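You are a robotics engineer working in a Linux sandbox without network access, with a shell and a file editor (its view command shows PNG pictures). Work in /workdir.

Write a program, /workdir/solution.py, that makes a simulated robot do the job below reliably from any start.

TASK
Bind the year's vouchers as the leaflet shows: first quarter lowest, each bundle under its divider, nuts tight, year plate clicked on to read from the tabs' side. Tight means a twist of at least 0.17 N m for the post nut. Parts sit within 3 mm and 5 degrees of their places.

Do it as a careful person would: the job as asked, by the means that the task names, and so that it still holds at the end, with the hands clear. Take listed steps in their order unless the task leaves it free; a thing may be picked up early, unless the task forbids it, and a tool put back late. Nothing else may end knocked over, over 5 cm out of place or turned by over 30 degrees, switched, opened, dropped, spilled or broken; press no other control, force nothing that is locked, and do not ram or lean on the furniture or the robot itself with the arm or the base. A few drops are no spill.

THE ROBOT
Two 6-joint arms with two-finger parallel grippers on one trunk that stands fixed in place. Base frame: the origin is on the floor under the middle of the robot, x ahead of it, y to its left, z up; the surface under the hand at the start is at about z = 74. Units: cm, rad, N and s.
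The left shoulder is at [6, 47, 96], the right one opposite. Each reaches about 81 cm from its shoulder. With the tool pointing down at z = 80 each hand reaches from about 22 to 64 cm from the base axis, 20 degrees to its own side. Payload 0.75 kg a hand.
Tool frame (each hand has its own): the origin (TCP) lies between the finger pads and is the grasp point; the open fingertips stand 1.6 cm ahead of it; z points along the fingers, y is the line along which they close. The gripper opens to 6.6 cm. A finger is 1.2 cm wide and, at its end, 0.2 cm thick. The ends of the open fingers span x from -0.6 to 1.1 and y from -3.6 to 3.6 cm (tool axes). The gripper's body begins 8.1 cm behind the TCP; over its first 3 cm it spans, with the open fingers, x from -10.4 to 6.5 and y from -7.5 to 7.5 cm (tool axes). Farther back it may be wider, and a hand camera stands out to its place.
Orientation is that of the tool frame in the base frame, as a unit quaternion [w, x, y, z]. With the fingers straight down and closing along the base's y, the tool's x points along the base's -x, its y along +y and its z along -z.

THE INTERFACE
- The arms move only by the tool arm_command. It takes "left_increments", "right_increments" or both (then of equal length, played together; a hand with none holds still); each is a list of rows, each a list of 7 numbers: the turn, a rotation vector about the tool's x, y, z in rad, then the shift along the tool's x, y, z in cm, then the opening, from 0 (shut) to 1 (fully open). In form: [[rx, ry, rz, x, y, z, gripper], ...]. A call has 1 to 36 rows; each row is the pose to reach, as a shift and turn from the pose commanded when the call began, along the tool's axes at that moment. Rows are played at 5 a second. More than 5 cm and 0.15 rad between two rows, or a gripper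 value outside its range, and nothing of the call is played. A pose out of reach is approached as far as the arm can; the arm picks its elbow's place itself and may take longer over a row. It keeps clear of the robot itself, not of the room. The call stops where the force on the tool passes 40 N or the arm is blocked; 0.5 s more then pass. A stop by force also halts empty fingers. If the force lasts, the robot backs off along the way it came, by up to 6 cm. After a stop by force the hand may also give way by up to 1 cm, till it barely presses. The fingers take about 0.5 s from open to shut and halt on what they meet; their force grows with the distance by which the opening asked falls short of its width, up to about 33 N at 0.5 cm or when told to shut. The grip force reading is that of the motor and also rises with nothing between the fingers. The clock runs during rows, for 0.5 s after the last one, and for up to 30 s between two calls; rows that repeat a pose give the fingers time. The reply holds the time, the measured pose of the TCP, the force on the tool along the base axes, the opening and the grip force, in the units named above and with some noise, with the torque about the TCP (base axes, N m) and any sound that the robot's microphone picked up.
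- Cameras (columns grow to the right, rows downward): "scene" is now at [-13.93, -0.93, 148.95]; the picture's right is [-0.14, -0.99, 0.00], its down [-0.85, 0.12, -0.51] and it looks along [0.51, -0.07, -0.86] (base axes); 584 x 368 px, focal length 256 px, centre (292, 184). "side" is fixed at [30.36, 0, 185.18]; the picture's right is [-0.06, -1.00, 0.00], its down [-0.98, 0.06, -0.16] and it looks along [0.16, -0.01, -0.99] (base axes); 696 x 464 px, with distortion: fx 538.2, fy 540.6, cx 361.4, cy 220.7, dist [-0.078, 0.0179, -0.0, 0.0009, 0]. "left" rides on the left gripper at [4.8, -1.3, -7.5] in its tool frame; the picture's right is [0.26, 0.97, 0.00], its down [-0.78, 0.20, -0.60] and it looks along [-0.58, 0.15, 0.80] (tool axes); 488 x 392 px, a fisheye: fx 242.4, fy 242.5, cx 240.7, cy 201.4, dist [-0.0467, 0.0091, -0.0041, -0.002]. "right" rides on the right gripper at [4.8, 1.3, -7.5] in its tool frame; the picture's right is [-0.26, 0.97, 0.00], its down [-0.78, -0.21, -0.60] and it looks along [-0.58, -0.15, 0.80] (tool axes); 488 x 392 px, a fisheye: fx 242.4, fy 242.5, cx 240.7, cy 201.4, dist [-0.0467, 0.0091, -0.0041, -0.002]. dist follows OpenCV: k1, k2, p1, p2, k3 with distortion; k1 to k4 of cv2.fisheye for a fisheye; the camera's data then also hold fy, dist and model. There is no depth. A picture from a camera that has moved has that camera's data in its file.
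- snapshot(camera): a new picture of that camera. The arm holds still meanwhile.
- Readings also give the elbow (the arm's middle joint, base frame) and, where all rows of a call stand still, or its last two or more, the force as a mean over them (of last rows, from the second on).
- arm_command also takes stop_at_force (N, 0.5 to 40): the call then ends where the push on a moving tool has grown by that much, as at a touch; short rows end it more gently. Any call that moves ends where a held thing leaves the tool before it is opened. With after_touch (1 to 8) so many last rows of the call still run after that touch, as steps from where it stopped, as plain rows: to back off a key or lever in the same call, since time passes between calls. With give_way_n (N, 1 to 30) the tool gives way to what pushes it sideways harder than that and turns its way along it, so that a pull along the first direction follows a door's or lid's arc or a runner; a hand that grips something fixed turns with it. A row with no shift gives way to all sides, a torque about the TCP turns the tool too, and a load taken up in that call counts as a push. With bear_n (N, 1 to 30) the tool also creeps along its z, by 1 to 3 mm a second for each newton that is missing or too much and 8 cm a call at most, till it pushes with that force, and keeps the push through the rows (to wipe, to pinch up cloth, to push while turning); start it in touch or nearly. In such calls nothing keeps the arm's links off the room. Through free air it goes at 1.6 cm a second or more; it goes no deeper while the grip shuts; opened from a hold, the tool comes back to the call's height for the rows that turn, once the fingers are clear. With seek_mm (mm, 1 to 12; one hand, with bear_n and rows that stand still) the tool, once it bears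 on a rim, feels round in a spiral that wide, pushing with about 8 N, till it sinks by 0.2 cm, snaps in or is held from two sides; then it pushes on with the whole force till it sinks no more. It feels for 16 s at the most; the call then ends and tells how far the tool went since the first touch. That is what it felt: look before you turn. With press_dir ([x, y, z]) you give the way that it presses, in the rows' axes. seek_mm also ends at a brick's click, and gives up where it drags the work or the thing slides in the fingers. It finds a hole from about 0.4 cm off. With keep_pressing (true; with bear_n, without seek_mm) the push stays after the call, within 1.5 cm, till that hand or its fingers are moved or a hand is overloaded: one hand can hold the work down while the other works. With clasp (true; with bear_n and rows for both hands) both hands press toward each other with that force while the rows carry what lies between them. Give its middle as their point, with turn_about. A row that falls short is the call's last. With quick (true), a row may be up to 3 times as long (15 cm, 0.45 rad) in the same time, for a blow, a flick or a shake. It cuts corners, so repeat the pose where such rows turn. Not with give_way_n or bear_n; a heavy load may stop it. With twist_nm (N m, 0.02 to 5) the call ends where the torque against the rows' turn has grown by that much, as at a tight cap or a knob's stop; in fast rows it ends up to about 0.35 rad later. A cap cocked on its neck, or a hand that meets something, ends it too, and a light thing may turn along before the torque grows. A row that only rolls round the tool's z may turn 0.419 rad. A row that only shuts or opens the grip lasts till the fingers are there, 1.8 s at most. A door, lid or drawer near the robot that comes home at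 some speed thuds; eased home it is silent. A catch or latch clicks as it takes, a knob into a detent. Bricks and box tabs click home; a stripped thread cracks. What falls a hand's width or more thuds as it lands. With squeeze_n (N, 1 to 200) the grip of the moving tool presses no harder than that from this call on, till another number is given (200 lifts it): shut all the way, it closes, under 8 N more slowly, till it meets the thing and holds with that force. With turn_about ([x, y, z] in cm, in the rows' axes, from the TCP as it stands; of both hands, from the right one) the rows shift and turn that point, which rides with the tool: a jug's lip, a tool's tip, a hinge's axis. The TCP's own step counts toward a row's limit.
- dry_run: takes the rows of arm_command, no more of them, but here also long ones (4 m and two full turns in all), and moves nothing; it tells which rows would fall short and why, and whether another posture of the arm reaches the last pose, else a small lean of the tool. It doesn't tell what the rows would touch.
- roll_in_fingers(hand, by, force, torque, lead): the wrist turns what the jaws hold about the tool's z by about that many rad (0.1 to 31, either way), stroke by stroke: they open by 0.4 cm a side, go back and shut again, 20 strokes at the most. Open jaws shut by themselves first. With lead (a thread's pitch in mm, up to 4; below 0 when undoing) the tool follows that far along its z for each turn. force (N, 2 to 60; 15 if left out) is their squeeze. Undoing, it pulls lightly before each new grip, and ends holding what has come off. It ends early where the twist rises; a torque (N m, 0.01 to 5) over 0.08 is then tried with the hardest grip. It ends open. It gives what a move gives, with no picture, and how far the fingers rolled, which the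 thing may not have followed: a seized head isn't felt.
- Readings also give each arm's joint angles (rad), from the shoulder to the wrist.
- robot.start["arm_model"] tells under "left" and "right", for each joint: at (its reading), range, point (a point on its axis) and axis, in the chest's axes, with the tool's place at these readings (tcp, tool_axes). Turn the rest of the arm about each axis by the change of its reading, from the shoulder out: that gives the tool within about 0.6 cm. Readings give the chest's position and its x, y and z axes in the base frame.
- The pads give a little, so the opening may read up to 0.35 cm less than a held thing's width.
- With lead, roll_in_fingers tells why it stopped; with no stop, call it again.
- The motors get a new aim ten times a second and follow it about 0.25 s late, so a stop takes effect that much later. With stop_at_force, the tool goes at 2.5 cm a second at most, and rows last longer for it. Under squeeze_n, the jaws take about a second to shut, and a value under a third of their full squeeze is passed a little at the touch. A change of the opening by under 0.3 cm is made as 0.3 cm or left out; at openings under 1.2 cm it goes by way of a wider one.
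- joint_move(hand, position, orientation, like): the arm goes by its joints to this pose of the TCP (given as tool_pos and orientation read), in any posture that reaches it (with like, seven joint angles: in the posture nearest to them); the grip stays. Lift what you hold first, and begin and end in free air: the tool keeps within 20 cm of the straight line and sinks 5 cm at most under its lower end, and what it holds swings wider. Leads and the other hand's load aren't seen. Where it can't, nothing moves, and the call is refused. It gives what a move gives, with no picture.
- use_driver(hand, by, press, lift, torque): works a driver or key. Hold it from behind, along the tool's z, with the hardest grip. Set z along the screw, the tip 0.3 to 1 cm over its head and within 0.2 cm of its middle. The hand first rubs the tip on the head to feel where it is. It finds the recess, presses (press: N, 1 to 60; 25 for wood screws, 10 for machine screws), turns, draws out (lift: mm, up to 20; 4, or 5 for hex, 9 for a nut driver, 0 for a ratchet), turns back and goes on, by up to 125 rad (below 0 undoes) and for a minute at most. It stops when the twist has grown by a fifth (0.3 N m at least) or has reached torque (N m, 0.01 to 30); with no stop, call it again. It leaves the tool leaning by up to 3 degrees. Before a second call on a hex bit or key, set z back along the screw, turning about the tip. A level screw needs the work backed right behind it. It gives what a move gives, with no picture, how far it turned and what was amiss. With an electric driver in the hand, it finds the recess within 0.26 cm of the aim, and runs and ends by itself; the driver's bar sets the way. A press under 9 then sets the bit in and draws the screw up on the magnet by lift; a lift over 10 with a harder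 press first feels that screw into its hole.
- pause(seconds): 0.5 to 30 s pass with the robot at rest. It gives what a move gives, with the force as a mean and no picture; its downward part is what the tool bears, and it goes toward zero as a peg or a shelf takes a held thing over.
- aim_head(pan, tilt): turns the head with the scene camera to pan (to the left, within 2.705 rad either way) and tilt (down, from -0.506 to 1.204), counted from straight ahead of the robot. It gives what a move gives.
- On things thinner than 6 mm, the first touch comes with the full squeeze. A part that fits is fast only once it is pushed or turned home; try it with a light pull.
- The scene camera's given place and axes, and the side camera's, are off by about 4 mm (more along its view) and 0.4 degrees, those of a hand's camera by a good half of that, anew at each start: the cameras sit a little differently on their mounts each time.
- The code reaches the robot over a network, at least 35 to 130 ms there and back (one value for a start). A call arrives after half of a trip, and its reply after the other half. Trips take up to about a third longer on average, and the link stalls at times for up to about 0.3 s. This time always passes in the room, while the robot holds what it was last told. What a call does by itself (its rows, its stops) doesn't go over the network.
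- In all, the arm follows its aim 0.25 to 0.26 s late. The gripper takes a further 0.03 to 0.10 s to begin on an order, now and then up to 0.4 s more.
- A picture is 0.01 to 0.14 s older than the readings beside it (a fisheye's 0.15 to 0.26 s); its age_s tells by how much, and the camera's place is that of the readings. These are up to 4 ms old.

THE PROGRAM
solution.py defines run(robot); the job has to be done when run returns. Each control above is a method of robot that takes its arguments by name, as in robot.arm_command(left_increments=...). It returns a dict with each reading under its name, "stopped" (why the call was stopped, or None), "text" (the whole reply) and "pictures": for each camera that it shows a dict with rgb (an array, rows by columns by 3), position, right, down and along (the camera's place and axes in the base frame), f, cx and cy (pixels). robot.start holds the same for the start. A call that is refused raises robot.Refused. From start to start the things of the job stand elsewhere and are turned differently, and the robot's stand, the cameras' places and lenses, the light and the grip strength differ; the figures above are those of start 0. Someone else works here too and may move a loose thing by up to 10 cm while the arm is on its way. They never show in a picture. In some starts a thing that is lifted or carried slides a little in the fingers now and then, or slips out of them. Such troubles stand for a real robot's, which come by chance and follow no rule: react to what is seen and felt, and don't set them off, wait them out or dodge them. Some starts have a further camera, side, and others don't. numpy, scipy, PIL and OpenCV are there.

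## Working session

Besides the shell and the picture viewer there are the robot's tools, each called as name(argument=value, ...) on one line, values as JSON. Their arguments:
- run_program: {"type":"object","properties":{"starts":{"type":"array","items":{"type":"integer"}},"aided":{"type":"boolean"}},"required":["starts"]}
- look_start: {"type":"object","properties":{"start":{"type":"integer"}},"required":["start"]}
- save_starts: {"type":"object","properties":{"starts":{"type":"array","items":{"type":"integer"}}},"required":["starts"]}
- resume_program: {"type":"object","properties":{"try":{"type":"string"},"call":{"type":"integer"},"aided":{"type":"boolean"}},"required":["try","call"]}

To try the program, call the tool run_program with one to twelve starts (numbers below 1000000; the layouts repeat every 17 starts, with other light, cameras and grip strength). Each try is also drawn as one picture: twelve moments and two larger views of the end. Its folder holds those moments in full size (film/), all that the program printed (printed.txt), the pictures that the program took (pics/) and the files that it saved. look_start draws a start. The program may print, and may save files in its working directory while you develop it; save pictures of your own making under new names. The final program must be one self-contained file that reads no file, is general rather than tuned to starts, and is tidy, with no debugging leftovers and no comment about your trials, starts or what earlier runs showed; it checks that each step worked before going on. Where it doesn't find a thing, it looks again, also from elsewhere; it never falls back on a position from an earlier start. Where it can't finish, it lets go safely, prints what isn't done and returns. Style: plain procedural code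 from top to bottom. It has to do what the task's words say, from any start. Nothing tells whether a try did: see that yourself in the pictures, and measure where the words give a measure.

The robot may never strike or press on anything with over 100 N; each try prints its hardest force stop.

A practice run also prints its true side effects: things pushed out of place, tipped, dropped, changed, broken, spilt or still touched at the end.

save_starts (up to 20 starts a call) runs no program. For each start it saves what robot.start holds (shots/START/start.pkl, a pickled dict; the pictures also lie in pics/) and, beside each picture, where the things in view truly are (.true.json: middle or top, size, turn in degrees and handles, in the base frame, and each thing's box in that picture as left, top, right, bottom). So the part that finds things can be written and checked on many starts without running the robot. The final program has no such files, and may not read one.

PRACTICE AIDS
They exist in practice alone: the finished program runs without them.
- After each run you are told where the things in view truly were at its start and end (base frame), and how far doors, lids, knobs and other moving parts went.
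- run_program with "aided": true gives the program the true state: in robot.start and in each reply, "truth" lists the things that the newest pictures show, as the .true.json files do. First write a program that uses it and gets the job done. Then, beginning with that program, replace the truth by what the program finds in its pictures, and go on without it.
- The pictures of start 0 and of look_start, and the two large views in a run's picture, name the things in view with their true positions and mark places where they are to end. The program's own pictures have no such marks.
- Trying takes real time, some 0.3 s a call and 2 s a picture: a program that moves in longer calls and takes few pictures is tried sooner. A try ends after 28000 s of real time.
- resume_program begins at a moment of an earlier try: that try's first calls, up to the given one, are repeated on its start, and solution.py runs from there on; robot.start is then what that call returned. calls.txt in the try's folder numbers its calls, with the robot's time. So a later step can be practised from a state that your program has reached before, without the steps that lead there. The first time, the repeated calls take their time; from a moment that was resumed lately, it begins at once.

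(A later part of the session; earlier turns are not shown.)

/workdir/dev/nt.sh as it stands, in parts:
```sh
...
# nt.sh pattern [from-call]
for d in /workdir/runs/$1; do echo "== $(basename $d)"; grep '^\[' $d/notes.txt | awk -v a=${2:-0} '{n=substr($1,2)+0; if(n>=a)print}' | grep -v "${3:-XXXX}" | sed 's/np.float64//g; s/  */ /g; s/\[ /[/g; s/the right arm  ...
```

```bash
cd /workdir; sed -n 1,330p src/30_see.py
```

```text
# ---------------------------------------------------------------- pictures

def project(view, points):
    """The pixels at which the fisheye shows these points of its own frame."""
    picture = view["picture"]
    radius = np.hypot(points[..., 0], points[..., 1]) + 1e-9
    angle = np.arctan2(radius, points[..., 2])
    scale = angle * np.polyval([*picture["dist"][3::-1], 1], angle * angle) / radius
    return np.stack([picture["f"] * points[..., 0] * scale + picture["cx"],
                     picture["fy"] * points[..., 1] * scale + picture["cy"]], -1)


def sample(image, pixels):
    pixels = np.clip(pixels, -5, 2000).astype(np.float32)
    return cv2.remap(image, pixels[..., 0], pixels[..., 1], cv2.INTER_LINEAR)


def camera_pose(view):
    return true_pose(view["hand"], view["joints"]) @ ARM[view["hand"]]["mount"]


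def plan_view(view, plane, half, scale):
    """The pixels that show a square grid on a plane given in the base frame, with the grid's steps."""
    steps = np.arange(-round(half * scale), round(half * scale) + 1) / scale
    x, y = np.meshgrid(steps, steps)
    return project(view, apply(inv(camera_pose(view)) @ plane, np.stack([x, y, 0 * x], -1))), steps


def hull_mask(view, pose, corners):
    """The pixels that a convex body covers; the pose is in the camera's frame."""
    corners = apply(pose, corners)
    shares = np.linspace(0, 1, 9)[:, None, None, None]
    pixels = project(view, (corners[:, None] * shares + corners[None] * (1 - shares)).reshape(-1, 3))
    mask = np.zeros(view["picture"]["rgb"].shape[:2], np.uint8)
    return cv2.fillConvexPoly(mask, cv2.convexHull(np.round(pixels).astype(np.int32)), 1)


def hide(view, mask):
    view["open"] = view["open"] * (1 - cv2.dilate(mask, np.ones((5, 5), np.uint8)))


def field_of_view(hand, picture):
    """What the hand's camera sees past its fingers just now."""
    arm = ARM[hand]
    rows, columns = np.indices(picture["rgb"].shape[:2])
    inside = np.hypot(columns - picture["cx"], rows - picture["cy"]) < 247
    view = {"hand": hand, "picture": picture, "joints": arm["joints"].copy(), "gap": arm["gap"],
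            "rgb": picture["rgb"].astype(np.float32), "open": inside.astype(np.float32)}
    sections = ((0, 0.25), (1.5, 0.9), (2.9, 1.5), (3.0, 2.3), (4.7, 3.0), (6.5, 3.6), (8, 3.6), (10, 3.6))
    for side in (1, -1):
        for piece in zip(sections, sections[1:]):
            corners = [(x, side * (arm["gap"] / 2 + y), -back) for back, thick in piece for y in (0.085 * back, thick)
                       for x in (TIP_FAR - 0.36 * back, TIP_NEAR + 0.22 * back)]
            hide(view, hull_mask(view, inv(arm["mount"]), corners))
    return view


def look(hand):
    """Takes a picture with this hand's camera and sorts its pixels by colour."""
    arm = ARM[hand]
    view = field_of_view(hand, ROBOT.snapshot(camera=hand)["pictures"][hand])
    logs = np.log(cv2.GaussianBlur(view["rgb"], (0, 0), 0.7) + 8)
    tones = np.dstack([logs.mean(2), logs[..., 0] - logs[..., 1], logs[..., 2] - logs[..., 1]])
    if len(arm["table colours"]) < 7:
        pixels, _ = plan_view(view, levelled(true_pose(hand), TABLE), 16, 1)
        seen = sample(tones, pixels)[sample(view["open"], pixels) > 0.9]
        arm["table colours"].append(np.median(seen, 0))
    view["tones"] = tones - np.median(arm["table colours"], 0)
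    bare = ((norm(view["tones"][..., 1:], axis=2) < 0.06) * view["open"])[::4, ::4]
    shadow = cv2.GaussianBlur(bare * view["tones"][::4, ::4, 0], (0, 0), 9) / (cv2.GaussianBlur(bare, (0, 0), 9) + 0.03)
    view["tones"][..., 0] -= cv2.resize(shadow, view["open"].shape[::-1])
    scaled = view["tones"] / np.float32([0.25, 0.09, 0.09])
    centres = (np.array(list(PALETTE.values())) / [0.25, 0.09, 0.09]).astype(np.float32)
    odds = scaled @ centres.T - (centres ** 2).sum(1) / 2
    odds = np.exp(odds - odds.max(2, keepdims=True))
    view["shades"] = {name: np.ascontiguousarray(share) for name, share in zip(PALETTE, np.moveaxis(odds / odds.sum(2, keepdims=True), 2, 0))}
    light, red, blue = np.moveaxis(view["tones"], 2, 0)
    view["shades"]["dark"] = cv2.morphologyEx(view["shades"]["maroon"] + view["shades"]["black"], cv2.MORPH_CLOSE, np.ones((9, 9)))
    view["shades"]["finger"] = np.clip(-light - 0.1, 0, 0.8)
    view["shades"]["metal"] = np.clip(np.min([(blue - red - 0.03) / 0.07, (light + 0.7) / 0.2, (0.3 - np.abs(blue)) / 0.05,
                                              (0.16 - np.abs(red)) / 0.05], 0), 0, 1)
    view["shades"]["reddish"] = np.clip((red - 0.05) / 0.15, 0, 1)
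    view["shades"]["grey"] = np.maximum(view["shades"]["black"], view["shades"]["metal"] * (light < -0.15))
    return view


# ---------------------------------------------------------------- outlines
# An outline is an array of edge points: place (3), direction (3), outward direction (3), the depth of the
# side face below it, and the colour inside.

def edge(start, end, outward, shade, depth=0.0, step=0.25):
    start, end = np.array(start, float), np.array(end, float)
    length = norm(end - start)
    along = (end - start) / length
    return np.array([[*(start + along * distance), *along, *outward, depth, SHADES.index(shade)]
                     for distance in np.linspace(0.2, length - 0.2, max(int(length / step), 3))])


def rectangle(x0, x1, y0, y1, shade, depth=0.0, z=0.0, sides="SNWE"):
    ends = {"S": ((x0, y0, z), (x1, y0, z), (0, -1, 0)), "N": ((x0, y1, z), (x1, y1, z), (0, 1, 0)),
            "W": ((x0, y0, z), (x0, y1, z), (-1, 0, 0)), "E": ((x1, y0, z), (x1, y1, z), (1, 0, 0))}
    return np.vstack([edge(*ends[side], shade, depth) for side in sides])


def circle(x, y, z, radius, shade, outward=1, depth=0.0, count=16):
    angles = np.arange(count) * 2 * np.pi / count
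    return np.array([[x + radius * c, y + radius * s, z, -s, c, 0, outward * c, outward * s, 0, depth, SHADES.index(shade)]
                     for c, s in zip(np.cos(angles), np.sin(angles))])


def shade_of(name):
    return "white" if "bundle" in name else {"back": "grey", "cover": "maroon", "bar": "metal"}.get(name, name.split()[0])


def holes_of(name):
    """Where a part has its holes; for the plate, the ends of its socket."""
    if name in NUTS or name == "plate":
        return [(0.0, 0.0)] if name in NUTS else [(-1.0, 0.0), (1.0, 0.0)]
    return [(x, 0.0 if name == "bar" else y) for x, y in POSTS]


def outline(name):
    length, width, thick = SIZE[name]
    x, y, shade, colour = length / 2, width / 2, shade_of(name), name.split()[0]
    holes = [] if name == "back" or "bar" in STACK else holes_of(name)
    parts = [circle(*hole, 0, HOLE_RADIUS, shade, -1, thick * ("divider" in name or name == "bar")) for hole in holes]
    if "bundle" in name:
        parts += [rectangle(-4.3, x, -y, y, shade, thick, sides="SNE"), rectangle(-6.57, -4.32, -y, y, colour, sides="WE"),
                  rectangle(-6.57, -4.32, -y, y, colour, thick, sides="SN")]
    elif "divider" in name:
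        body, tab = rectangle(-x, x, -y, y, shade, thick), TAB_X[colour]
        parts += [body[(body[:, 7] > -0.5) | (np.abs(body[:, 0] - tab) > 1.8)],
                  rectangle(tab - 1.5, tab + 1.5, -3.95, -y, shade, thick, sides="S")]
    else:
        parts.append(rectangle(-x, x, -y, y, "dark" if name == "cover" else shade, thick * (name != "bar")))
    return np.vstack(parts)


def post_outline(post, eye, low):
    """A post's tip, and its flanks from this height up, as seen from a point in the back's frame."""
    parts = [circle(*post, POST_HEIGHT, TIP_RADIUS, "metal", count=20)]
    across, slant = np.cross((0, 0, 1), eye - (*post, 0)), norm(eye[:2] - post) / (eye[2] - POST_HEIGHT)
    for outward in (across / norm(across), -across / norm(across)) if slant > 0.15 else ():
        flank = np.array([*post, 0]) + POST_RADIUS * outward
        neck = flank + (0, 0, POST_HEIGHT - 1.2)
        parts.append(edge(neck, neck + (0, 0, 1.2) - (POST_RADIUS - TIP_RADIUS) * outward, outward, "metal", step=0.15))
        if low < POST_HEIGHT - 2:
            parts.append(edge(flank + (0, 0, low), neck, outward, "metal", step=0.25))
    return np.vstack(parts)


def finger_outline(gap):
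    parts = []
    for side in (1, -1):
        far, near = np.array([TIP_FAR, side * gap / 2, 0]), np.array([TIP_NEAR, side * gap / 2, 0])
        back = near + (0, side * 0.231, 0)
        parts += [edge(far, far + 2.6 * np.array([-0.353, side * 0.095, -1]), (-1, -side, 0), "finger", step=0.15),
                  edge(far, near, (0, -side, 0), "finger", step=0.12),
                  edge(back, back + 1.6 * np.array([0.21, side * 0.405, -1]), (1, 0, 0), "finger", step=0.1)]
    return np.vstack(parts)


def probe(view, pixels, normal, shades, reach):
    """Looks across edge points for the edge: by colour when far off, by contrast when near.

    Returns how far out it lies and how strong it is; the strength is negative where the view is blocked.
    """
    offsets = np.arange(-reach - 2, reach + 2.01, 0.25)
    probes = pixels[:, None] + normal[:, None] * offsets[:, None]
    if reach >= 3:
        share = np.zeros(probes.shape[:2], np.float32)
        for shade in np.unique(shades):
            share[shades == shade] = sample(view["shades"][SHADES[int(shade)]], probes[shades == shade])
        strength = -gaussian_filter1d(share, 4, axis=1, order=1) / 0.02
    else:
        colour = sum(sample(view["rgb"], probes + shift * normal[:, None, ::-1] * [-1, 1]) for shift in (-1, 0, 1)) / 3
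        strength = norm(gaussian_filter1d(colour, 2.5, axis=1, order=1), axis=2)
    each = np.arange(len(pixels))
    peak = np.argmax((strength * np.exp(-(offsets / reach / 2) ** 2))[:, 8:-8], 1) + 8
    for _ in range(2):
        peak += (strength[each, peak + 1] > strength[each, peak]) * 1 - (strength[each, peak - 1] > strength[each, peak])
    a, b, c = (strength[each, peak + shift] for shift in (-1, 0, 1))
    miss = offsets[peak] + 0.25 * np.clip((a - c) / np.minimum(a - 2 * b + c, -1e-9) / 2, -1, 1)
    return miss, np.where(sample(view["open"], probes).min(1) > 0.5, np.abs(b) * (b >= np.maximum(a, c)) * (b > 0), -1)


def traced(view, pose, edges):
    """The outline's pixels, and the direction straight out from each."""
    pixels = project(view, apply(pose, edges[:, :3]))
    along, outward = (project(view, apply(pose, edges[:, :3] + 0.01 * edges[:, i:i + 3])) - pixels for i in (3, 6))
    normal = along[:, ::-1] * [-1, 1]
    return pixels, normal * (np.sign((outward * normal).sum(1)) / norm(normal, axis=1))[:, None]


def find_edges(view, pose, edges, reach):
    """Pairs outline points with edges in the picture. Where a side face shows, its top or its foot will do."""
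    tops, shades = edges[:, :3], edges[:, 10]
    pixels, normal = traced(view, pose, edges)
    feet = tops - np.outer(edges[:, 9], (0, 0, 1))
    face = ((project(view, apply(pose, feet)) - pixels) * normal).sum(1)
    blurred = (edges[:, 9] > 0.8) & (face > 0.4) & (face <= 3)
    points = np.where(((face > 0) & ~blurred)[:, None], feet, tops)
    miss, strength = probe(view, project(view, apply(pose, points)), normal, shades, reach)
    strength[blurred & (reach < 2)] = -1
    if face.max() > 3:
        top_miss, top_strength = probe(view, pixels, normal, shades, reach)
        on_top = (face > 3) & (top_strength > strength)
        if reach >= 3:
            same = np.abs(top_miss - miss - face) < 1.5
            on_top = np.where(same, (face > 3) & (np.abs(top_miss) < np.abs(miss)), on_top)
        points[on_top], miss[on_top], strength[on_top] = tops[on_top], top_miss[on_top], top_strength[on_top]
    found = strength > 1
    return points[found], project(view, apply(pose, points[found])), normal[found], miss[found], (strength >= 0).sum()


def fit(view, pose, edges, reaches, slack):
    """Moves a pose, given in the camera's frame, till the outline lies on the picture's edges.

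    The slack tells how far it may be off, in its own axes. Returns the pose, its weight matrix, the share
    of the outline that is in view, and the share of that which was found.
    """
    first, hold = pose, np.diag(0.25 / np.array(slack) ** 2)
    for reach in reaches:
        points, pixels, normal, miss, usable = find_edges(view, pose, edges, reach)
        if len(miss) < 8:
            return {"pose": first, "weight": np.zeros((6, 6)), "seen": 0.0, "found": 0.0}
        slopes = np.stack([((project(view, apply(pose @ from_vector(1e-4 * unit), points)) - pixels) * normal).sum(1)
                           for unit in np.eye(6)], 1) * 1e4
        step, drift, pull = np.zeros(6), to_vector(inv(first) @ pose), hold * max(reach / 1.5, 1) ** 2
        for _ in range(6):
            trust = 1 / (1 + ((miss - slopes @ step) / max(0.3, reach / 4)) ** 2)
            weight = slopes.T @ (slopes * trust[:, None])
            step = np.linalg.solve(weight + pull, slopes.T @ (trust * miss) - pull @ drift)
        pose = pose @ from_vector(step)
    return {"pose": pose, "weight": 4 * weight, "seen": usable / len(edges),
            "found": (np.abs(miss - slopes @ step) < 0.8).sum() / usable}


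def find_mount(views):
    """Finds how the camera truly sits on the hand, from the fingers in its pictures."""
    arm, fits = ARM[views[0]["hand"]], []
    for view in views:
        whole = dict(view, open=np.ones_like(view["open"]))
        fits.append(fit(whole, inv(CAMERA_MOUNT[view["hand"]]), finger_outline(view["gap"]),
                        (16, 10, 6, 4, 3, 1.5, 1.5), (0.004, 0.004, 0.004, 1, 1, 1)))
    steps = [to_vector(CAMERA_MOUNT[views[0]["hand"]] @ one["pose"]) for one in fits if one["found"] > 0.75]
    if steps:
        arm["mount"] = inv(from_vector(np.median(steps, 0))) @ CAMERA_MOUNT[views[0]["hand"]]


# ---------------------------------------------------------------- finding the flat parts

def patches(name):
    """Where a part shows its colours and where it doesn't, as weighted rectangles."""
    x, y = SIZE[name][0] / 2, SIZE[name][1] / 2
    shade, colour = shade_of(name), name.split()[0]
    if "bundle" in name:
        return [(-4.3, x, -y, y, shade, 0.7), (-6.6, -4.3, -y, y, colour, 0.7), (-x - 1.5, x + 1.5, -y - 1.5, y + 1.5, shade, -0.4),
                (-x - 1.5, x + 1.5, -y - 1.5, y + 1.5, colour, -0.6)]
    body = [(-x, x, -y, y, shade, 1.4), (-x - 1.2, x + 1.2, -y - 1.2, y + 1.2, shade, -0.75)]
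    return body + ([(TAB_X[colour] - 1.5, TAB_X[colour] + 1.5, -3.9, -y, shade, 0.15)] if "divider" in name else [])


def rough_places(view, names, centre, half, yaws):
    """For each part, the two best matches of its colours around this point, with their scores."""
    scale, rim = 3, 9
    pixels, steps = plan_view(view, flat(*centre), half + rim, scale)
    x, y = np.meshgrid(steps + centre[0], steps + centre[1])
    on_table = sample(view["open"], pixels) * (x > 19) * (x < 86)
    plans = {shade: sample(view["shades"][shade], pixels) * on_table.astype(np.float32)
             for shade in {patch[4] for name in names for patch in patches(name)}}
    size, count, middle = len(steps), len(steps) - 2 * rim * scale, (len(steps) - 1) / 2
    matches = {name: [] for name in names}
    for yaw in yaws:
        spin = cv2.getRotationMatrix2D((middle, middle), np.degrees(yaw), 1)
        sums = {shade: cv2.integral(cv2.warpAffine(plan, spin, (size, size)), sdepth=cv2.CV_32F) for shade, plan in plans.items()}
        for name in names:
            score = 0
            for *bounds, shade, weight in patches(name):
                j0, j1, i0, i1 = (int((bound + rim) * scale + 1) for bound in bounds)
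                total = sums[shade][i1:i1 + count] - sums[shade][i0:i0 + count]
                score = score + (total[:, j1:j1 + count] - total[:, j0:j0 + count]) * (weight / (i1 - i0) / (j1 - j0))
            _, best, _, (j, i) = cv2.minMaxLoc(score)
            matches[name].append((best, flat(*centre, yaw) @ flat(steps[j + rim * scale], steps[i + rim * scale])))
    for name in names:
        ranked = sorted(matches[name], key=lambda match: -match[0])
        matches[name] = ranked[:1] + [match for match in ranked if apart(match[1], ranked[0][1])[0] > 4][:1]
    return matches


def share_of(view, pose, bounds, shade, z=0.0):
    """How much of this rectangle has the colour, as far as it is in view; the pose is in the camera's frame."""
    x, y = np.meshgrid(np.linspace(*bounds[:2], 14)[1:-1], np.linspace(*bounds[2:], 10)[1:-1])
    pixels = project(view, apply(pose, np.stack([x, y, 0 * x + z], -1)))
    shown = sample(view["open"], pixels)
    return (sample(view["shades"][shade], pixels) * shown).sum() / max(shown.sum(), 12)


def post_contrast(view, pose, low=0.5):
    """How much the posts stand out from what is behind them; the pose is in the camera's frame."""
    contrasts = []
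    for post in POSTS:
        across = np.cross((0, 0, 1), inv(pose)[:3, 3] - (*post, 0))
        points = np.array([[(*post, z) + shift * across / norm(across) for shift in (-0.6, 0, 0.6)]
                           for z in np.linspace(low, POST_HEIGHT - 0.2, 30)])
        pixels = project(view, apply(pose, points))
        shown, colours = sample(view["open"], pixels).min(1) > 0.5, sample(view["rgb"], pixels)
        contrasts.append(np.median(norm(colours[:, ::2] - colours[:, 1:2], axis=2).min(1)[shown]) if shown.sum() > 9 else np.nan)
    return np.mean(contrasts)


def right_way_round(view, name, pose):
    """Tells a part's sides apart by its posts, stud, tab or holes. None if the picture can't.

    For a part that lies upside down the pose is a mirrored one.
    """
    pose = pose if np.linalg.det(pose) > 0 else pose @ MIRROR
    ways = [pose, pose @ flat(yaw=np.pi), pose @ MIRROR, pose @ flat(yaw=np.pi) @ MIRROR][:4 if name in STRAYS else 2]
    if name in STACK or name == "back" and name in PLACE:
        votes = [2 * np.cos(yaw_of(inv(PLACE["back"]) @ camera_pose(view) @ way)) for way in ways[:2]]
    elif name == "back":
        votes = [post_contrast(view, way) / 6 for way in ways[:2]]
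    elif name == "cover":
        votes = [2 - 2 * share_of(view, way, (-0.9, 0.9, STUD_Y - 0.3, STUD_Y + 0.3), "reddish", 0.5) for way in ways[:2]]
        votes += [2 - 2 * max(votes)] * (name in STRAYS)
    elif "divider" in name:
        votes = [2 * share_of(view, way, patches(name)[2][:4], shade_of(name)) for way in ways]
    elif "bundle" in name and name in STRAYS:
        ways = ways[::2]
```

```bash
cd /workdir; sed -n 331,540p src/30_see.py; cat src/35_small.py
```

```text
        votes = [4 * max(hole_depth(view, way @ flat(*hole), 0.65) for hole in POSTS) for way in ways]
    elif name == "bar":
        votes = [max(hole_depth(view, pose @ flat(*hole), 0.65) for hole in holes_of(name)) / 0.3, 0]
    else:
        return pose
    DBG[:] = votes
    return ways[int(np.argmax(votes))] if max(votes) > max(1, 2 * sorted(votes)[-2]) and np.isfinite(votes).all() else None


def hole_depth(view, pose, radius):
    """How much darker or redder a spot is than the ring round it; the pose is in the camera's frame."""
    spot, ring = (project(view, apply(pose, circle(0, 0, 0, r, "metal")[None, :, :3])) for r in (0.18, radius))
    change = np.median(sample(view["tones"], ring)[0], 0) - sample(view["tones"], spot)[0].mean(0)
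    return (change[0] + change[2] - change[1]) * (sample(view["open"], spot).min() > 0.5)


def fit_part(view, name, guess, either_way=False, slack=LOOSE, needed=0.72):
    """Fits a flat part from a guess in the camera's frame. Returns the sighting, or None if it isn't there."""
    edges, fits, guess = outline(name), [], guess @ MIRROR if name in FLIPPED else guess
    for roll, stiff in ((0, LEVEL), (0, slack), (0.08, LEVEL[:5] + (5,)), (-0.08, LEVEL[:5] + (5,)))[:{LEVEL: 1, FLOATING: 2}.get(slack, 4)]:
        pose = fit(view, guess @ frame(turn(0, roll)), edges, (10, 6, 4, 3, 2.5), stiff)["pose"]
        pose = right_way_round(view, name, pose) if either_way else pose
        if pose is not None:
            fits.append(fit(view, pose, edges, (4, 3, 2.5, 1.5, 1.25)[2 * (stiff == LEVEL and not fits):], slack))
            if fits[-1]["found"] > 0.9 or fits[-1]["seen"] < 0.3:
                break
    best = max(fits, key=lambda one: one["found"], default=None)
    if best is None or best["seen"] < 0.45 or best["found"] < (0.62 if name == "bar" and slack != LEVEL else needed):
        return None
    best["colour"] = min(share_of(view, best["pose"], bounds, shade) for *bounds, shade, weight in patches(name) if weight > 0.5)
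    if best["colour"] < (0.25 if "bundle" in name else 0.4):
        return None
    flipped = np.linalg.det(best["pose"]) < 0
    return dict(best, pose=best["pose"] @ MIRROR if flipped else best["pose"], flipped=flipped,
                hand=view["hand"], joints=view["joints"], name=name)


def seen_pose(sighting):
    return camera_pose(sighting) @ sighting["pose"]


def resting_height(name):
    """How high a part's top lies at the start."""
    return (TABLE if "bundle" in name or name in ("back", "plate", *NUTS) else REST) + SIZE[name][2]


def search(view, tops, centre, half):
    """Sightings of those flat parts that the picture shows; for each, the height of its top is given."""
    camera, plane, sightings = camera_pose(view), np.mean(list(tops.values())), {}
    for name, matches in rough_places(view, list(tops), (*centre, plane), half, np.radians(np.arange(0, 360, 10))).items():
        for score, guess in matches:
            eye = camera[:3, 3]
            guess[:3, 3] = eye + (guess[:3, 3] - eye) * (eye[2] - tops[name]) / (eye[2] - plane)
            sighting = score > 0.3 and fit_part(view, name, inv(camera) @ guess, True, LEVEL if name == "bar" else LOOSE)
            if sighting and name == "bar":
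                sighting = fit_part(view, name, sighting["pose"], slack=FLOATING)
            if sighting and tilt_of(seen_pose(sighting)) < 0.3 and abs(seen_pose(sighting)[2, 3] - plane) < 4:
                sightings[name] = sighting
                break
    return sightings


def tumbled_places(view, name, centre, half):
    """The poses, level or not, in which a part's colours best match the picture: random ones, bettered step by step."""
    (x, y, _), thick, random = np.array(SIZE[name]) / 2, SIZE[name][2], np.random.default_rng(0)
    colours = [view["shades"][shade] for *_, shade, weight in patches(name) if weight > 0.5]
    inside = np.array([(u, v, 0) for u in np.linspace(0.4 - x, x - 0.4, 11) for v in np.linspace(0.3 - y, y - 0.3, 4)])
    band = inside[:, 0] < -4.3
    ring = rectangle(-x - 0.4, x + 0.4, -y - 0.4, y + 0.4, "metal")[::4, :3]
    ring = np.vstack([ring, ring - (0, 0, thick)])
    image = np.dstack([colours[0], colours[-1], sum(colours)]) * view["open"][..., None] + 0.3 * (1 - view["open"][..., None])
    camera = inv(camera_pose(view))

    def rate(states):
        rotations = Rotation.from_euler("ZYX", np.clip(states[:, 3:], (-99, -1.1, -1.5), (99, 1.1, 1.5))).as_matrix()
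        places = np.c_[states[:, :2], TABLE + np.clip(np.abs(states[:, 2]), 0, 8) + np.abs(rotations[:, 2]) @ (x, y, thick)]
        points = np.vstack([inside, ring]) @ (camera[:3, :3] @ rotations).transpose(0, 2, 1) + apply(camera, places)[:, None]
        shares = sample(image, project(view, points))
        within, around = shares[:, :len(inside)], shares[:, len(inside):, 2].reshape(len(states), 2, -1).min(1)
        return np.where(band, within[..., 1], within[..., 0]) @ ((1 + band) / (1 + band).sum()) - 0.8 * around.mean(1), rotations, places

    free = (1, 1, 1, 1, 1, name != "bar")
    states = np.c_[centre + random.uniform(-half, half, (12000, 2)), random.normal(0, (2.5, 9, 0.15, 0.5), (12000, 4))] * free
    states = states[np.argsort(-rate(states)[0])[:30]]
    for spread in np.geomspace(1, 0.08, 16):
        trials = states[:, None] + spread * random.normal(0, (1.2, 1.2, 1.5, 0.2, 0.15, 0.35), (30, 50, 6)) * np.outer(np.arange(50) > 0, free)
        states = trials[np.arange(30), rate(trials.reshape(-1, 6))[0].reshape(30, 50).argmax(1)]
    poses = []
    for score, rotation, place in sorted(zip(*rate(states)), key=lambda one: -one[0]):
        if score > 0.4 and all(apart(frame(rotation, place), other)[0] + 5 * apart(frame(rotation, place), other)[1] > 1.5 for other in poses):
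            poses.append(frame(rotation, place))
    return poses[:5]


def hunt(view, name, centre, half):
    """The sighting of a flat part that has fallen, or None."""
    sightings = [fit_part(view, name, inv(camera_pose(view)) @ guess, True, NARROW if name == "bar" else LOOSE)
                 for guess in tumbled_places(view, name, centre, half)]
    sightings = [one for one in sightings if one and one["found"] > (0.75 if name == "bar" else 0.84) and one["colour"] > 0.55
                 and apply(seen_pose(one), corners_of(name))[:, 2].min() > TABLE - 1]
    return max(sightings, key=lambda one: one["found"] * one["seen"] ** 0.3, default=None)


def find_posts(view, guess, posts, low, leeway=0.6):
    """The back's pose from these posts, which show from this height up, if they are within the leeway of the guess."""
    pose, steps = inv(camera_pose(view)) @ guess, np.linspace(-leeway, leeway, 41)
    logs = np.log(cv2.GaussianBlur(view["rgb"], (0, 0), 0.6) + 20)
    hues = 120 * (2.5 * logs - 1.5 * logs.mean(2, keepdims=True))
    slopes = [cv2.Scharr(hues, cv2.CV_32F, *order) / 32 for order in ((1, 0), (0, 1))]
    outlines, scores = [post_outline(post, inv(pose)[:3, 3], low) for post in posts], []
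    for edges in outlines:
        normal = traced(view, pose, edges)[1]
        shifts = np.array([(x, y, 0) for x in steps for y in steps])
        pixels = project(view, apply(pose, edges[:, :3] + shifts[:, None]))
        shown = sample(view["open"], pixels)
        if shown[len(shifts) // 2, :20].mean() < 0.7:
            return None
        across, along = (norm(sample(slopes[0], pixels) * way[:, :1] + sample(slopes[1], pixels) * way[:, 1:], axis=2)
                         for way in (normal, normal[:, ::-1] * [-1, 1]))
        clarity = np.maximum(across - along, 0)
        scores.append(((clarity / (clarity + 6) * shown).sum(1) / np.maximum(shown.sum(1), 0.7 * len(edges))).reshape(41, 41))
    scores = [cv2.dilate(score, np.ones((3, 1))) / 2 + score / 2 - 0.1 * (steps[:, None] ** 2 + steps ** 2) for score in scores]
    both = scores[0][:, :, None] + scores[-1][:, None] - 0.8 * np.maximum(np.abs(steps[:, None] - steps) - 0.1, 0) ** 2 - 0.2 * (steps[:, None] - steps) ** 2
    i, first, second = np.unravel_index(np.argmax(both), both.shape)
    change = flat(steps[i], POSTS[0][1] + (steps[first] + steps[second]) / 2, 0, (steps[second] - steps[first]) / 7) @ flat(y=-POSTS[0][1])
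    result = fit(view, pose @ change, np.vstack(outlines), (1.25, 1.25), (0.001, 0.001, 0.01 if len(posts) > 1 else 0.001, 0.05, 0.05, 0.05))
    DBG[:] = [both.max() / 2, min(scores[0][i, first], scores[-1][i, second]), result["found"], result["seen"]]
    return levelled(camera_pose(view) @ result["pose"]) if min(scores[0][i, first], scores[-1][i, second]) > 0.3 else None


def find_stud(view, guess):
    """The cover's pose from its stud, a grey block on the red, if that is within 3 cm of the guess."""
    camera, top, scale = camera_pose(view), guess @ flat(0, STUD_Y, STUD_HEIGHT), 20
    eye, matches = apply(inv(top), camera[:3, 3]), []
    corners = np.array([(x, y) for x in (-STUD[0], STUD[0]) for y in (-STUD[1], STUD[1])])
    corners = np.vstack([corners, eye[:2] + (corners - eye[:2]) * eye[2] / (eye[2] + STUD_HEIGHT)])
    hull = cv2.convexHull(np.round(16 * scale * (corners + (1.9, 1.1))).astype(np.int32))
    pattern = cv2.fillConvexPoly(np.zeros((45, 77), np.uint8), hull, 255, cv2.LINE_AA, 4).astype(np.float32)
    for yaw in np.arange(-0.24, 0.25, 0.04):
        pixels, steps = plan_view(view, top @ flat(yaw=yaw), 5.5, scale)
        grey = -np.clip(sample(view["tones"][..., 1], pixels), 0.05, 0.3)
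        _, best, _, (j, i) = cv2.minMaxLoc(cv2.matchTemplate(grey, pattern, cv2.TM_CCOEFF_NORMED))
        matches.append((best - 0.2 * abs(yaw), top @ flat(yaw=yaw) @ flat(steps[j + 38], steps[i + 22])))
    score, top = max(matches, key=lambda match: match[0])
    edges = np.vstack([rectangle(-STUD[0], STUD[0], -STUD[1], STUD[1], "metal", STUD_HEIGHT)] * 3)
    result = fit(view, inv(camera) @ top, edges, (2, 1.5, 1.25), (0.001, 0.001, 0.02, 0.1, 0.1, 0.005))
    DBG[:] = [score, result["found"], result["seen"], *(10 * to_vector(inv(top) @ camera @ result["pose"])[3:5])]
    if score < 0.7 or result["found"] < 0.4 or result["seen"] < 0.6:
        return None
    return levelled(camera @ result["pose"] @ flat(0, -STUD_Y, -STUD_HEIGHT))


# ---------------------------------------------------------------- calibration

def calibrate(rounds=2):
    """Adjusts each arm's joint offsets and footing, and the marks, till all sightings agree."""
    size = 24 + 4 * len(MARKS)
    leeway = [0.02, 0.015, 0.015, 0.05, 0.04, 0.06, 0.008, 0.008, 1e-4, 0.4, 0.4, 0.5] * 2
    for mark in MARKS:
        leeway += [3, 30, 30, mark["height leeway"]]
    hold = 1 / np.array(leeway) ** 2
    for left in range(rounds - 1, -1, -1):
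        state = np.r_[ARM["left"]["errors"], ARM["right"]["errors"],
                      np.ravel([[0, 0, 0, mark["pose"][2, 3] - mark["height"]] for mark in MARKS])]
        normal, gradient = np.diag(hold), hold * state
        for index, mark in enumerate(MARKS):
            place = mark["pose"][:3, 3]
            for sighting in mark["sightings"]:
                hand = sighting["hand"]
                tips, pivots, axes = chain(hand, sighting["joints"] + ARM[hand]["errors"][:6])
                miss = to_vector(inv(mark["pose"]) @ base_error(hand) @ tips @ ARM[hand]["mount"] @ sighting["pose"])
                axes, pivots = np.vstack([axes, np.eye(3)]), np.vstack([pivots, [SHOULDER[hand]] * 3])
                slopes = np.vstack([np.c_[axes, np.cross(axes, place - pivots)], np.eye(6)[3:]]).T
                slopes = np.c_[np.kron(np.eye(2), mark["pose"][:3, :3].T) @ slopes, -np.eye(6)[:, 2:]]
                weight = sighting["certainty"] / (1 + miss @ sighting["certainty"] @ miss / (12 * 4 ** max(left - 1, 0)))
                slots = np.r_[12 * HANDS.index(hand) + np.arange(12), 24 + 4 * index + np.arange(4)]
                normal[np.ix_(slots, slots)] += slopes.T @ weight @ slopes
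                gradient[slots] += slopes.T @ weight @ miss
        step = -np.linalg.solve(normal, gradient)
        for index, hand in enumerate(HANDS):
            ARM[hand]["errors"] = ARM[hand]["errors"] + step[12 * index:12 * index + 12]
        for mark, (yaw, x, y, z) in zip(MARKS, step[24:size].reshape(-1, 4)):
            mark["pose"] = mark["pose"] @ flat(x, y, z, yaw)


def add_sighting(sighting, tolerance=0.25, height=None):
    """Files a sighting of a level part under its mark, or under a new one if the part has moved."""
    pose = seen_pose(sighting)
    floor = np.diag([0.006 if "divider" in sighting["name"] else 0.003, 0.002, 0.001, 0.02, 0.02, 0.03]) ** 2
    sighting["certainty"] = inv(inv(sighting["weight"] + 1e-3 * np.eye(6)) + floor)
    marks = [mark for mark in MARKS if mark["name"] == sighting["name"] and mark["current"]]
    if not marks or apart(marks[0]["pose"], levelled(pose))[0] > tolerance or apart(marks[0]["pose"], levelled(pose))[1] > tolerance / 8:
        forget_mark(sighting["name"])
        marks = [{"name": sighting["name"], "pose": levelled(pose, height), "sightings": [], "current": True,
                  "height": height or pose[2, 3], "height leeway": 0.05 if height else 1.0}]
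        MARKS.append(marks[0])
    marks[0]["sightings"].append(sighting)


def forget_mark(name):
    for mark in MARKS:
        mark["current"] &= mark["name"] != name


# ---------------------------------------------------------------- finding the nuts and the plate

def lettering(scale, blur):
    """The plate's face at so many pixels to the cm, rows along y, with the places of its pixels."""
    face = np.ones((171, 401), np.float32)
    for digit, x in YEAR:
        cv2.polylines(face, [np.round((np.array(DIGITS[digit]) + (x + 2, 0.85)) * 100).astype(np.int32)], False, 0, 19)
    x, y = np.meshgrid(np.arange(-int(2 * scale), int(2 * scale) + 1) / scale, np.arange(-int(0.8 * scale), int(0.8 * scale) + 1) / scale)
    return sample(cv2.GaussianBlur(face, (0, 0), 100 * blur), np.dstack([x + 2, y + 0.85]) * 100), np.dstack([x, y, 0 * x])


def fit_plate(view, pose, slack=LEVEL):
    """Lays the lettering on the picture; poses are in the camera's frame. Returns the pose and the likeness."""
    grey, pixel = cv2.GaussianBlur(view["rgb"].mean(2), (0, 0), 0.5), norm(pose[:3, 3]) / view["picture"]["f"]
    face, points = lettering(14, np.hypot(0.03, pixel))
    x, y = np.meshgrid(*(np.arange(-(size // 2) - 12, size // 2 + 13) / 14 for size in face.shape[::-1]))
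    score = cv2.matchTemplate(sample(grey, project(view, apply(pose, np.dstack([x, y, 0 * x])))), face, cv2.TM_CCOEFF_NORMED)
    pose = first = pose @ flat(*(np.array(cv2.minMaxLoc(score)[3]) - 12) / 14)
    hold, likeness = np.diag(0.25 / np.array(slack) ** 2), 0.0
    for _ in range(10):
        shown = sample(view["open"], project(view, apply(pose, points))) > 0.9
        if shown.mean() < 0.3:
            return first, 0.0
        values, *moved = (sample(grey, project(view, apply(pose @ from_vector(step), points)))[shown]
                          for step in np.vstack([np.zeros(6), np.diag([0.03] * 3 + [0.05] * 3), -np.diag([0.03] * 3 + [0.05] * 3)]))
        slopes = (np.array(moved[:6]) - moved[6:]).T / ([0.06] * 3 + [0.1] * 3) * face[shown].std() / (values.std() + 1)
        terms = np.c_[slopes, values, np.ones(shown.sum()), points[shown][:, 0] * values]
        normal, drift = terms.T @ terms, np.r_[hold @ to_vector(inv(first) @ pose), 0, 0, 0]
        normal[:6, :6] += hold
        step = np.linalg.lstsq(normal, terms.T @ face[shown] - drift, rcond=None)[0]
        pose, likeness = pose @ from_vector(np.clip(step[:6], -0.15, 0.15)), np.corrcoef(values, face[shown])[0, 1]
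    return pose, likeness


def find_plate(view, centre, half, z):
    """The plate's pose near this point and height, or None."""
    scale, camera = 7, camera_pose(view)
    pixels, steps = plan_view(view, flat(*centre, z), half + 2.5, scale)
    grey = sample(cv2.GaussianBlur(view["rgb"].mean(2), (0, 0), 0.6), pixels)
    plain = (norm(view["tones"][..., 1:], axis=2) < 0.11) * view["open"]
    plain = cv2.blur(sample(plain.astype(np.float32), pixels), (13, 13))
    face, matches, middle = lettering(scale, 0.11)[0], [], (len(steps) - 1) / 2
    for yaw in np.radians(np.arange(0, 360, 9)):
        spin = cv2.getRotationMatrix2D((middle, middle), np.degrees(yaw), 1)
        score = cv2.matchTemplate(cv2.warpAffine(grey, spin, grey.shape), face, cv2.TM_CCOEFF_NORMED)
        i0, j0 = face.shape[0] // 2, face.shape[1] // 2
        _, best, _, (j, i) = cv2.minMaxLoc(score * (cv2.warpAffine(plain, spin, grey.shape)[i0:-i0, j0:-j0] > 0.4))
        matches.append((best, flat(*centre, z, yaw) @ flat(steps[j + j0], steps[i + i0])))
    slack = LEVEL if z < REST else (0.03, 0.03, 2, 10, 10, 0.4)
    fits = [fit_plate(view, inv(camera) @ guess, slack) for score, guess in sorted(matches, key=lambda match: -match[0])[:5] if score > 0.4]
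    pose, likeness = max(fits, key=lambda one: one[1], default=(None, 0))
    return levelled(camera @ pose) if likeness > 0.8 else None


def fit_nut(view, pose, slack=LEVEL):
    """Fits a nut's rim and hole; poses are in the camera's frame."""
    edges = np.vstack([circle(0, 0, 0, 1.22, "metal", depth=1.3 * (slack == LEVEL), count=32), circle(0, 0, 0, 0.36, "metal", -1)])
    result = fit(view, pose, edges, (2.9, 2.5, 2, 1.5, 1.25), (slack[0], slack[1], 0.001, *slack[3:]))
    return dict(result, found=result["found"] * (result["seen"] > 0.3))


def has_nut_face(view, pose):
    """Whether there is an even disc, greyer all round than what lies beside it, with a dark hole."""
    rings = project(view, apply(pose, [circle(0, 0, 0, radius, "metal", count=24)[:, :3] for radius in (0.7, 0.85, 1.0, 1.6, 1.8, 2.0)]))
    light, red, blue = np.moveaxis(sample(view["tones"], rings), 2, 0)
    sheen = ((blue - red)[:3].mean(0) - (blue - red)[3:].mean(0)) * sample(view["open"], rings)[3]
    return light[:3].std() < 0.12 and np.percentile(sheen, 25) > 0.05 and hole_depth(view, pose, 0.85) > 0.2


def find_nuts(view, centre, half, z):
    """The poses of the nuts that lie free near this point and height."""
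    scale, camera = 7, camera_pose(view)
    pixels, steps = plan_view(view, flat(*centre, z), half + 2.5, scale)
    light, red, blue = np.moveaxis(sample(view["tones"], pixels), 2, 0)
    radii = np.hypot(*np.mgrid[-17:18, -17:18]) / scale

    def mean(image, inner, outer):
        ring = ((radii >= inner) & (radii < outer)).astype(np.float32)
        return cv2.filter2D(image.astype(np.float32), -1, ring / ring.sum())

    hole = mean(light, 0.55, 1.1) - mean(light, 0, 0.3)
    sheen = mean(blue - red, 0.45, 1.1) - mean(blue - red, 1.5, 2.4)
    free = (mean(np.hypot(red, blue) < 0.1, 1.5, 2.4) > 0.55 - (z > REST + 2)) * (mean(np.hypot(red, blue) < 0.3, 0.5, 1.1) > 0.9)
    score = np.minimum(hole / 0.12, sheen / 0.03) * free * (mean(sample(view["open"], pixels), 0, 1.3) > 0.9)
    score, nuts = score * (hole > 0) * np.clip(hole, 0, 1) ** 0.5 * (score > 1), []
    for _ in range(6):
        _, best, _, (j, i) = cv2.minMaxLoc(score)
        nut = best > 0 and fit_nut(view, inv(camera) @ flat(centre[0] + steps[j], centre[1] + steps[i], z))
        if nut and nut["found"] > 0.44 and has_nut_face(view, nut["pose"]):
            nuts.append(levelled(camera @ nut["pose"]))
        cv2.circle(score, (j, i), 2 * scale, 0, -1)
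    return nuts
```

```bash
cd /workdir/dev; for d in ../runs/037*; do echo "== $d"; awk '/CHECKPOINT bar/{f=1} f' $d/notes.txt | grep -E "\] (in|sought|grip|fast) " | awk '/ in |sought/{print; c=0; next} {c++; if(c<=3)print}' | sed 's/np.float64//g; s/  */ /g' | cut -c1-120 | head -12; done 2>&1 | head -150; ls ../runs/037_start110 | head -30
```

```text
== ../runs/037_start102
[566] in 0.014 0.014 [ 0.4 -1.5 5.5] -0.017
[568] in 0.174 0.069 [-0.4 -1.2 6.6] 0.116
[583] in 0.049 0.014 [-0.3 1.1 1.5] 0.369
[592] grip [ 0.94 1. 0.02 -0.06 0.68] [ 0.54 0.39 -0.79] 1.204
[594] fast 0.0 False [-1.3 -1.4 8.2] 1.167
[603] grip [ 0.92 1. 0.04 -0.02 0.64] [ 0.09 -0.93 -0.39] 1.097
[723] in 0.014 0.014 [-0.5 1.5 6.9] -0.09
[725] in 0.144 0.038 [1.2 4.3 8.4] 0.004
[738] in 0.004 0.003 [-1.9 -1.3 0.6] 0.31
[746] grip [0.88 1. 0.02 0.02 0.66] [ 0.09 1.3 -0.21] 1.112
[748] fast 0.01 False [-2.8 -5. 1.4] 0.876
[756] grip [0.92 1. 0. 0.03 0.57] [-0.06 1.18 -1.12] 1.101
== ../runs/037_start103
[456] in 0.03 0.004 [-0.9 -0.8 1. ] 0.454
[463] grip [ 0.88 1. -0.03 -0.02 0.6 ] [ 0.34 0.08 -0.41] 1.083
[465] fast 0.04 False [-1.3 -3.6 4. ] 0.976
[474] grip [ 0.83 1. -0.01 -0.02 0.53] [-1.02 -0.72 1.63] 0.799
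[625] in 0.008 0.011 [-0.3 1. 1.8] 0.107
[627] in 0.015 0.013 [0.1 0.9 2. ] 0.48
[636] grip [ 0.85 1. -0.07 0.02 0.51] [ 0.66 -0.53 0.36] 0.924
[638] fast 0.03 False [-0.7 1.9 12.6] 0.811
[649] grip [ 0.9 1. -0.04 0.04 0.5 ] [-1.04 -0.1 -0.57] 0.979
== ../runs/037_start104
[487] in 0.027 0.016 [0.2 1.7 1.4] 0.465
[494] grip [ 0.94 1. -0.03 -0.07 0.58] [-0.88 -0.98 0.36] 0.977
[496] fast 0.08 False [-2.1 -4.5 4.6] 0.804
[504] grip [ 0.92 1. -0.03 -0.06 0.47] [0.66 0. 1.08] 0.793
[643] in 0.005 0.004 [0.5 0.5 0.9] 0.298
[645] in 0.043 0.003 [-0.8 0.8 1.3] 0.497
[652] grip [ 0.85 1. -0.04 -0.06 0.51] [-0.65 -1.33 -0.69] 1.033
[654] fast 0.07 False [-2.1 -3.8 8.3] 0.984
[665] grip [ 0.94 1. -0.02 -0.04 0.44] [ 0.11 -0.28 0. ] 0.883
== ../runs/037_start106
[578] in 0.054 0.019 [-1.8 -2.4 9.5] -0.165
[590] in 0.016 0.007 [0.3 1.2 2.4] 0.258
[592] in 0.026 0.003 [-1.4 0.4 2.5] 0.632
[600] grip [ 0.96 1. -0.03 -0.07 0.67] [-0.66 -0.24 0.14] 1.075
[602] fast 0.04 False [1.9 0.9 3.2] 0.995
[609] grip [ 0.96 1. -0.04 -0.06 0.59] [-1.31 -1.01 1.6 ] 0.852
[747] in 0.039 0.017 [ 0.5 -0.7 0.8] 0.405
[756] grip [ 0.79 1. -0.12 -0.09 0.64] [ 0.78 -0.61 -1.3 ] 1.195
[758] fast 0.05 False [-1.7 2.9 8.6] 1.177
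[765] grip [ 0.92 1. -0.13 -0.1 0.57] [ 0.51 -1.47 -0.81] 1.104
== ../runs/037_start107
[585] in 0.034 0.022 [-0.2 1.5 1.9] 0.575
[592] grip [ 0.9 1. -0.09 0.07 0.6 ] [-0.37 -1.04 0.22] 1.018
[594] fast 0.04 False [-1.2 -3. 11.5] 1.044
[601] grip [ 0.9 1. -0.03 0.03 0.51] [-0.54 -0.86 -1.32] 1.079
[754] in 0.01 0.004 [1.9 1.5 1.8] 0.278
[756] in 0.022 0.017 [0.6 0.9 2.6] 0.625
[764] grip [ 0.88 1. -0.04 0.07 0.56] [-0.24 -0.57 0.77] 0.92
[766] fast -0.01 False [-2.4 -3.8 7.3] 0.804
[775] grip [ 0.96 1. -0.02 0.09 0.51] [-0.15 0.13 1.05] 0.836
== ../runs/037_start109
[522] in 0.012 0.017 [-0.3 0.8 1.5] 0.381
[530] grip [ 0.9 1. -0.05 -0.04 0.66] [ 0.12 -0.07 -0.4 ] 1.144
[532] fast 0.07 False [-1.3 -0.7 7.5] 1.124
[539] grip [ 0.94 1. -0.05 -0.04 0.56] [-0.58 -0.43 -0.42] 1.037
[656] in 0.027 0.001 [0.8 1.5 1.3] 0.257
[658] in 0.039 0.015 [0.2 0.8 5.8] 0.535
[666] grip [0.9 1. 0.06 0.01 0.65] [0.6 0.48 0.27] 1.069
[668] fast 0.05 False [-0.6 -1.3 12.3] 1.099
[676] grip [0.96 1. 0.06 0.01 0.56] [ 0.23 -0.05 -1.03] 1.092
== ../runs/037_start110
[694] in 0.024 0.007 [-0.4 0.7 2.4] 0.444
== ../runs/037_start112
[471] in 0.016 0.003 [-0.2 -1.4 4.4] 0.066
[473] in 0.044 0.002 [0. 0.7 1.4] 0.542
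[481] grip [ 0.81 1. 0.02 -0.12 0.63] [ 0.83 -0.61 -0.13] 1.077
[483] fast -0.01 False [-1.7 -1.4 5.2] 0.983
[492] grip [ 0.75 1. 0.06 -0.09 0.62] [-0.01 -0.34 -0.45] 1.096
[623] in 0.003 0.017 [ 0.6 -0.2 1. ] 0.197
[625] in 0.013 0.013 [-1.4 -1.4 0.7] 0.658
[633] grip [ 0.79 1. -0.02 -0.04 0.55] [-0.09 0.19 0. ] 0.969
[635] fast -0.03 False [-0.2 -0.4 11. ] 1.065
[643] grip [ 0.88 1. 0.01 -0.04 0.55] [-0.64 0.05 1.26] 0.849
== ../runs/037_start113
[469] in 0.073 0.004 [1.3 0.3 2.1] 0.517
[476] grip [ 0.96 1. -0.01 -0.05 0.68] [-0.71 -0.46 0.56] 1.054
[478] fast 0.03 False [-1.9 -3.7 6.5] 0.98
[486] grip [ 0.92 1. -0.02 -0.06 0.55] [-0.41 0.76 1.72] 0.811
[626] in 0.019 0.009 [0.2 0.9 0.9] 0.393
[635] grip [ 0.92 1. -0.01 -0.03 0.62] [-1.05 -0.25 0.13] 1.013
[637] fast 0.02 False [-1.2 -3.2 11.4] 1.156
[645] grip [ 0.92 1. -0. -0.02 0.57] [ 0.46 0.89 -0.31] 1.019
== ../runs/037_start114
[537] in 0.039 0.006 [ 0. -0.3 1.9] 0.568
[545] grip [ 0.94 1. -0.02 -0.1 0.54] [-0.08 0.82 -0.25] 1.001
[547] fast 0.09 False [-3. -5.3 10.4] 1.081
[555] grip [ 0.96 1. -0.01 -0.07 0.47] [-0.23 -0.32 0.73] 0.832
[699] in 0.055 0.02 [ 0. -0.9 2.8] 0.472
[706] grip [ 0.92 1. 0.01 -0.02 0.62] [ 0.65 -1.52 -0.26] 1.082
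[708] fast 0.0 False [-1.6 2.2 13.6] 1.147
[715] grip [ 0.94 1. 0.02 -0.03 0.53] [-0.77 -1.07 0.78] 0.88
== ../runs/037_start117
[550] in 0.059 0.009 [0.9 1.3 2.2] 0.433
[558] grip [ 0.81 1. 0.05 -0.06 0.69] [ 0.46 -0.1 -1.08] 1.23
[560] fast 0.04 False [-2.4 -6.7 7.9] 1.214
[568] grip [ 0.83 1. 0.05 -0.05 0.61] [0.7 0.03 0.19] 1.028
[726] in 0.02 0.007 [ 0.3 -0.9 0.9] 0.294
[728] in 0.011 0.005 [ 0.9 -0.1 1.1] 0.621
[735] grip [0.88 1. 0.02 0.08 0.58] [ 0.11 -1.4 -0.07] 1.013
[737] fast 0.04 False [ 0.7 -0.4 8.5] 0.99
[745] grip [0.9 1. 0.03 0.06 0.51] [-0.48 1.29 1.32] 0.815
== ../runs/037_start118
[465] in 0.057 0.004 [-0.2 1.2 1.6] 0.518
[473] grip [ 0.96 1. -0.04 -0.09 0.64] [0.23 0.31 1.4 ] 0.932
[475] fast 0.04 False [-0.6 -0.8 4.3] 0.868
[483] grip [ 1. 1. -0.05 -0.09 0.49] [-0.16 1.17 0.78] 0.844
[604] in 0.016 0.01 [0.4 0.1 1.6] 0.401
[612] grip [ 0.96 1. -0.06 -0.03 0.54] [0.34 0.04 1.08] 0.841
[614] fast -0.01 False [-1.9 -3.5 5.5] 0.812
[621] grip [ 0.94 1. -0.04 -0.03 0.44] [-0.56 -0.85 -0.21] 0.918
calls.txt
ck_back.pkl
ck_bar.pkl
ck_blue_bundle.pkl
ck_blue_divider.pkl
ck_cover.pkl
ck_green_bundle.pkl
ck_green_divider.pkl
ck_red_bundle.pkl
ck_red_divider.pkl
ck_survey.pkl
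ck_yellow_bundle.pkl
ck_yellow_divider.pkl
film
film.png
log.pkl
notes.txt
pics
printed.txt
solution.py
```

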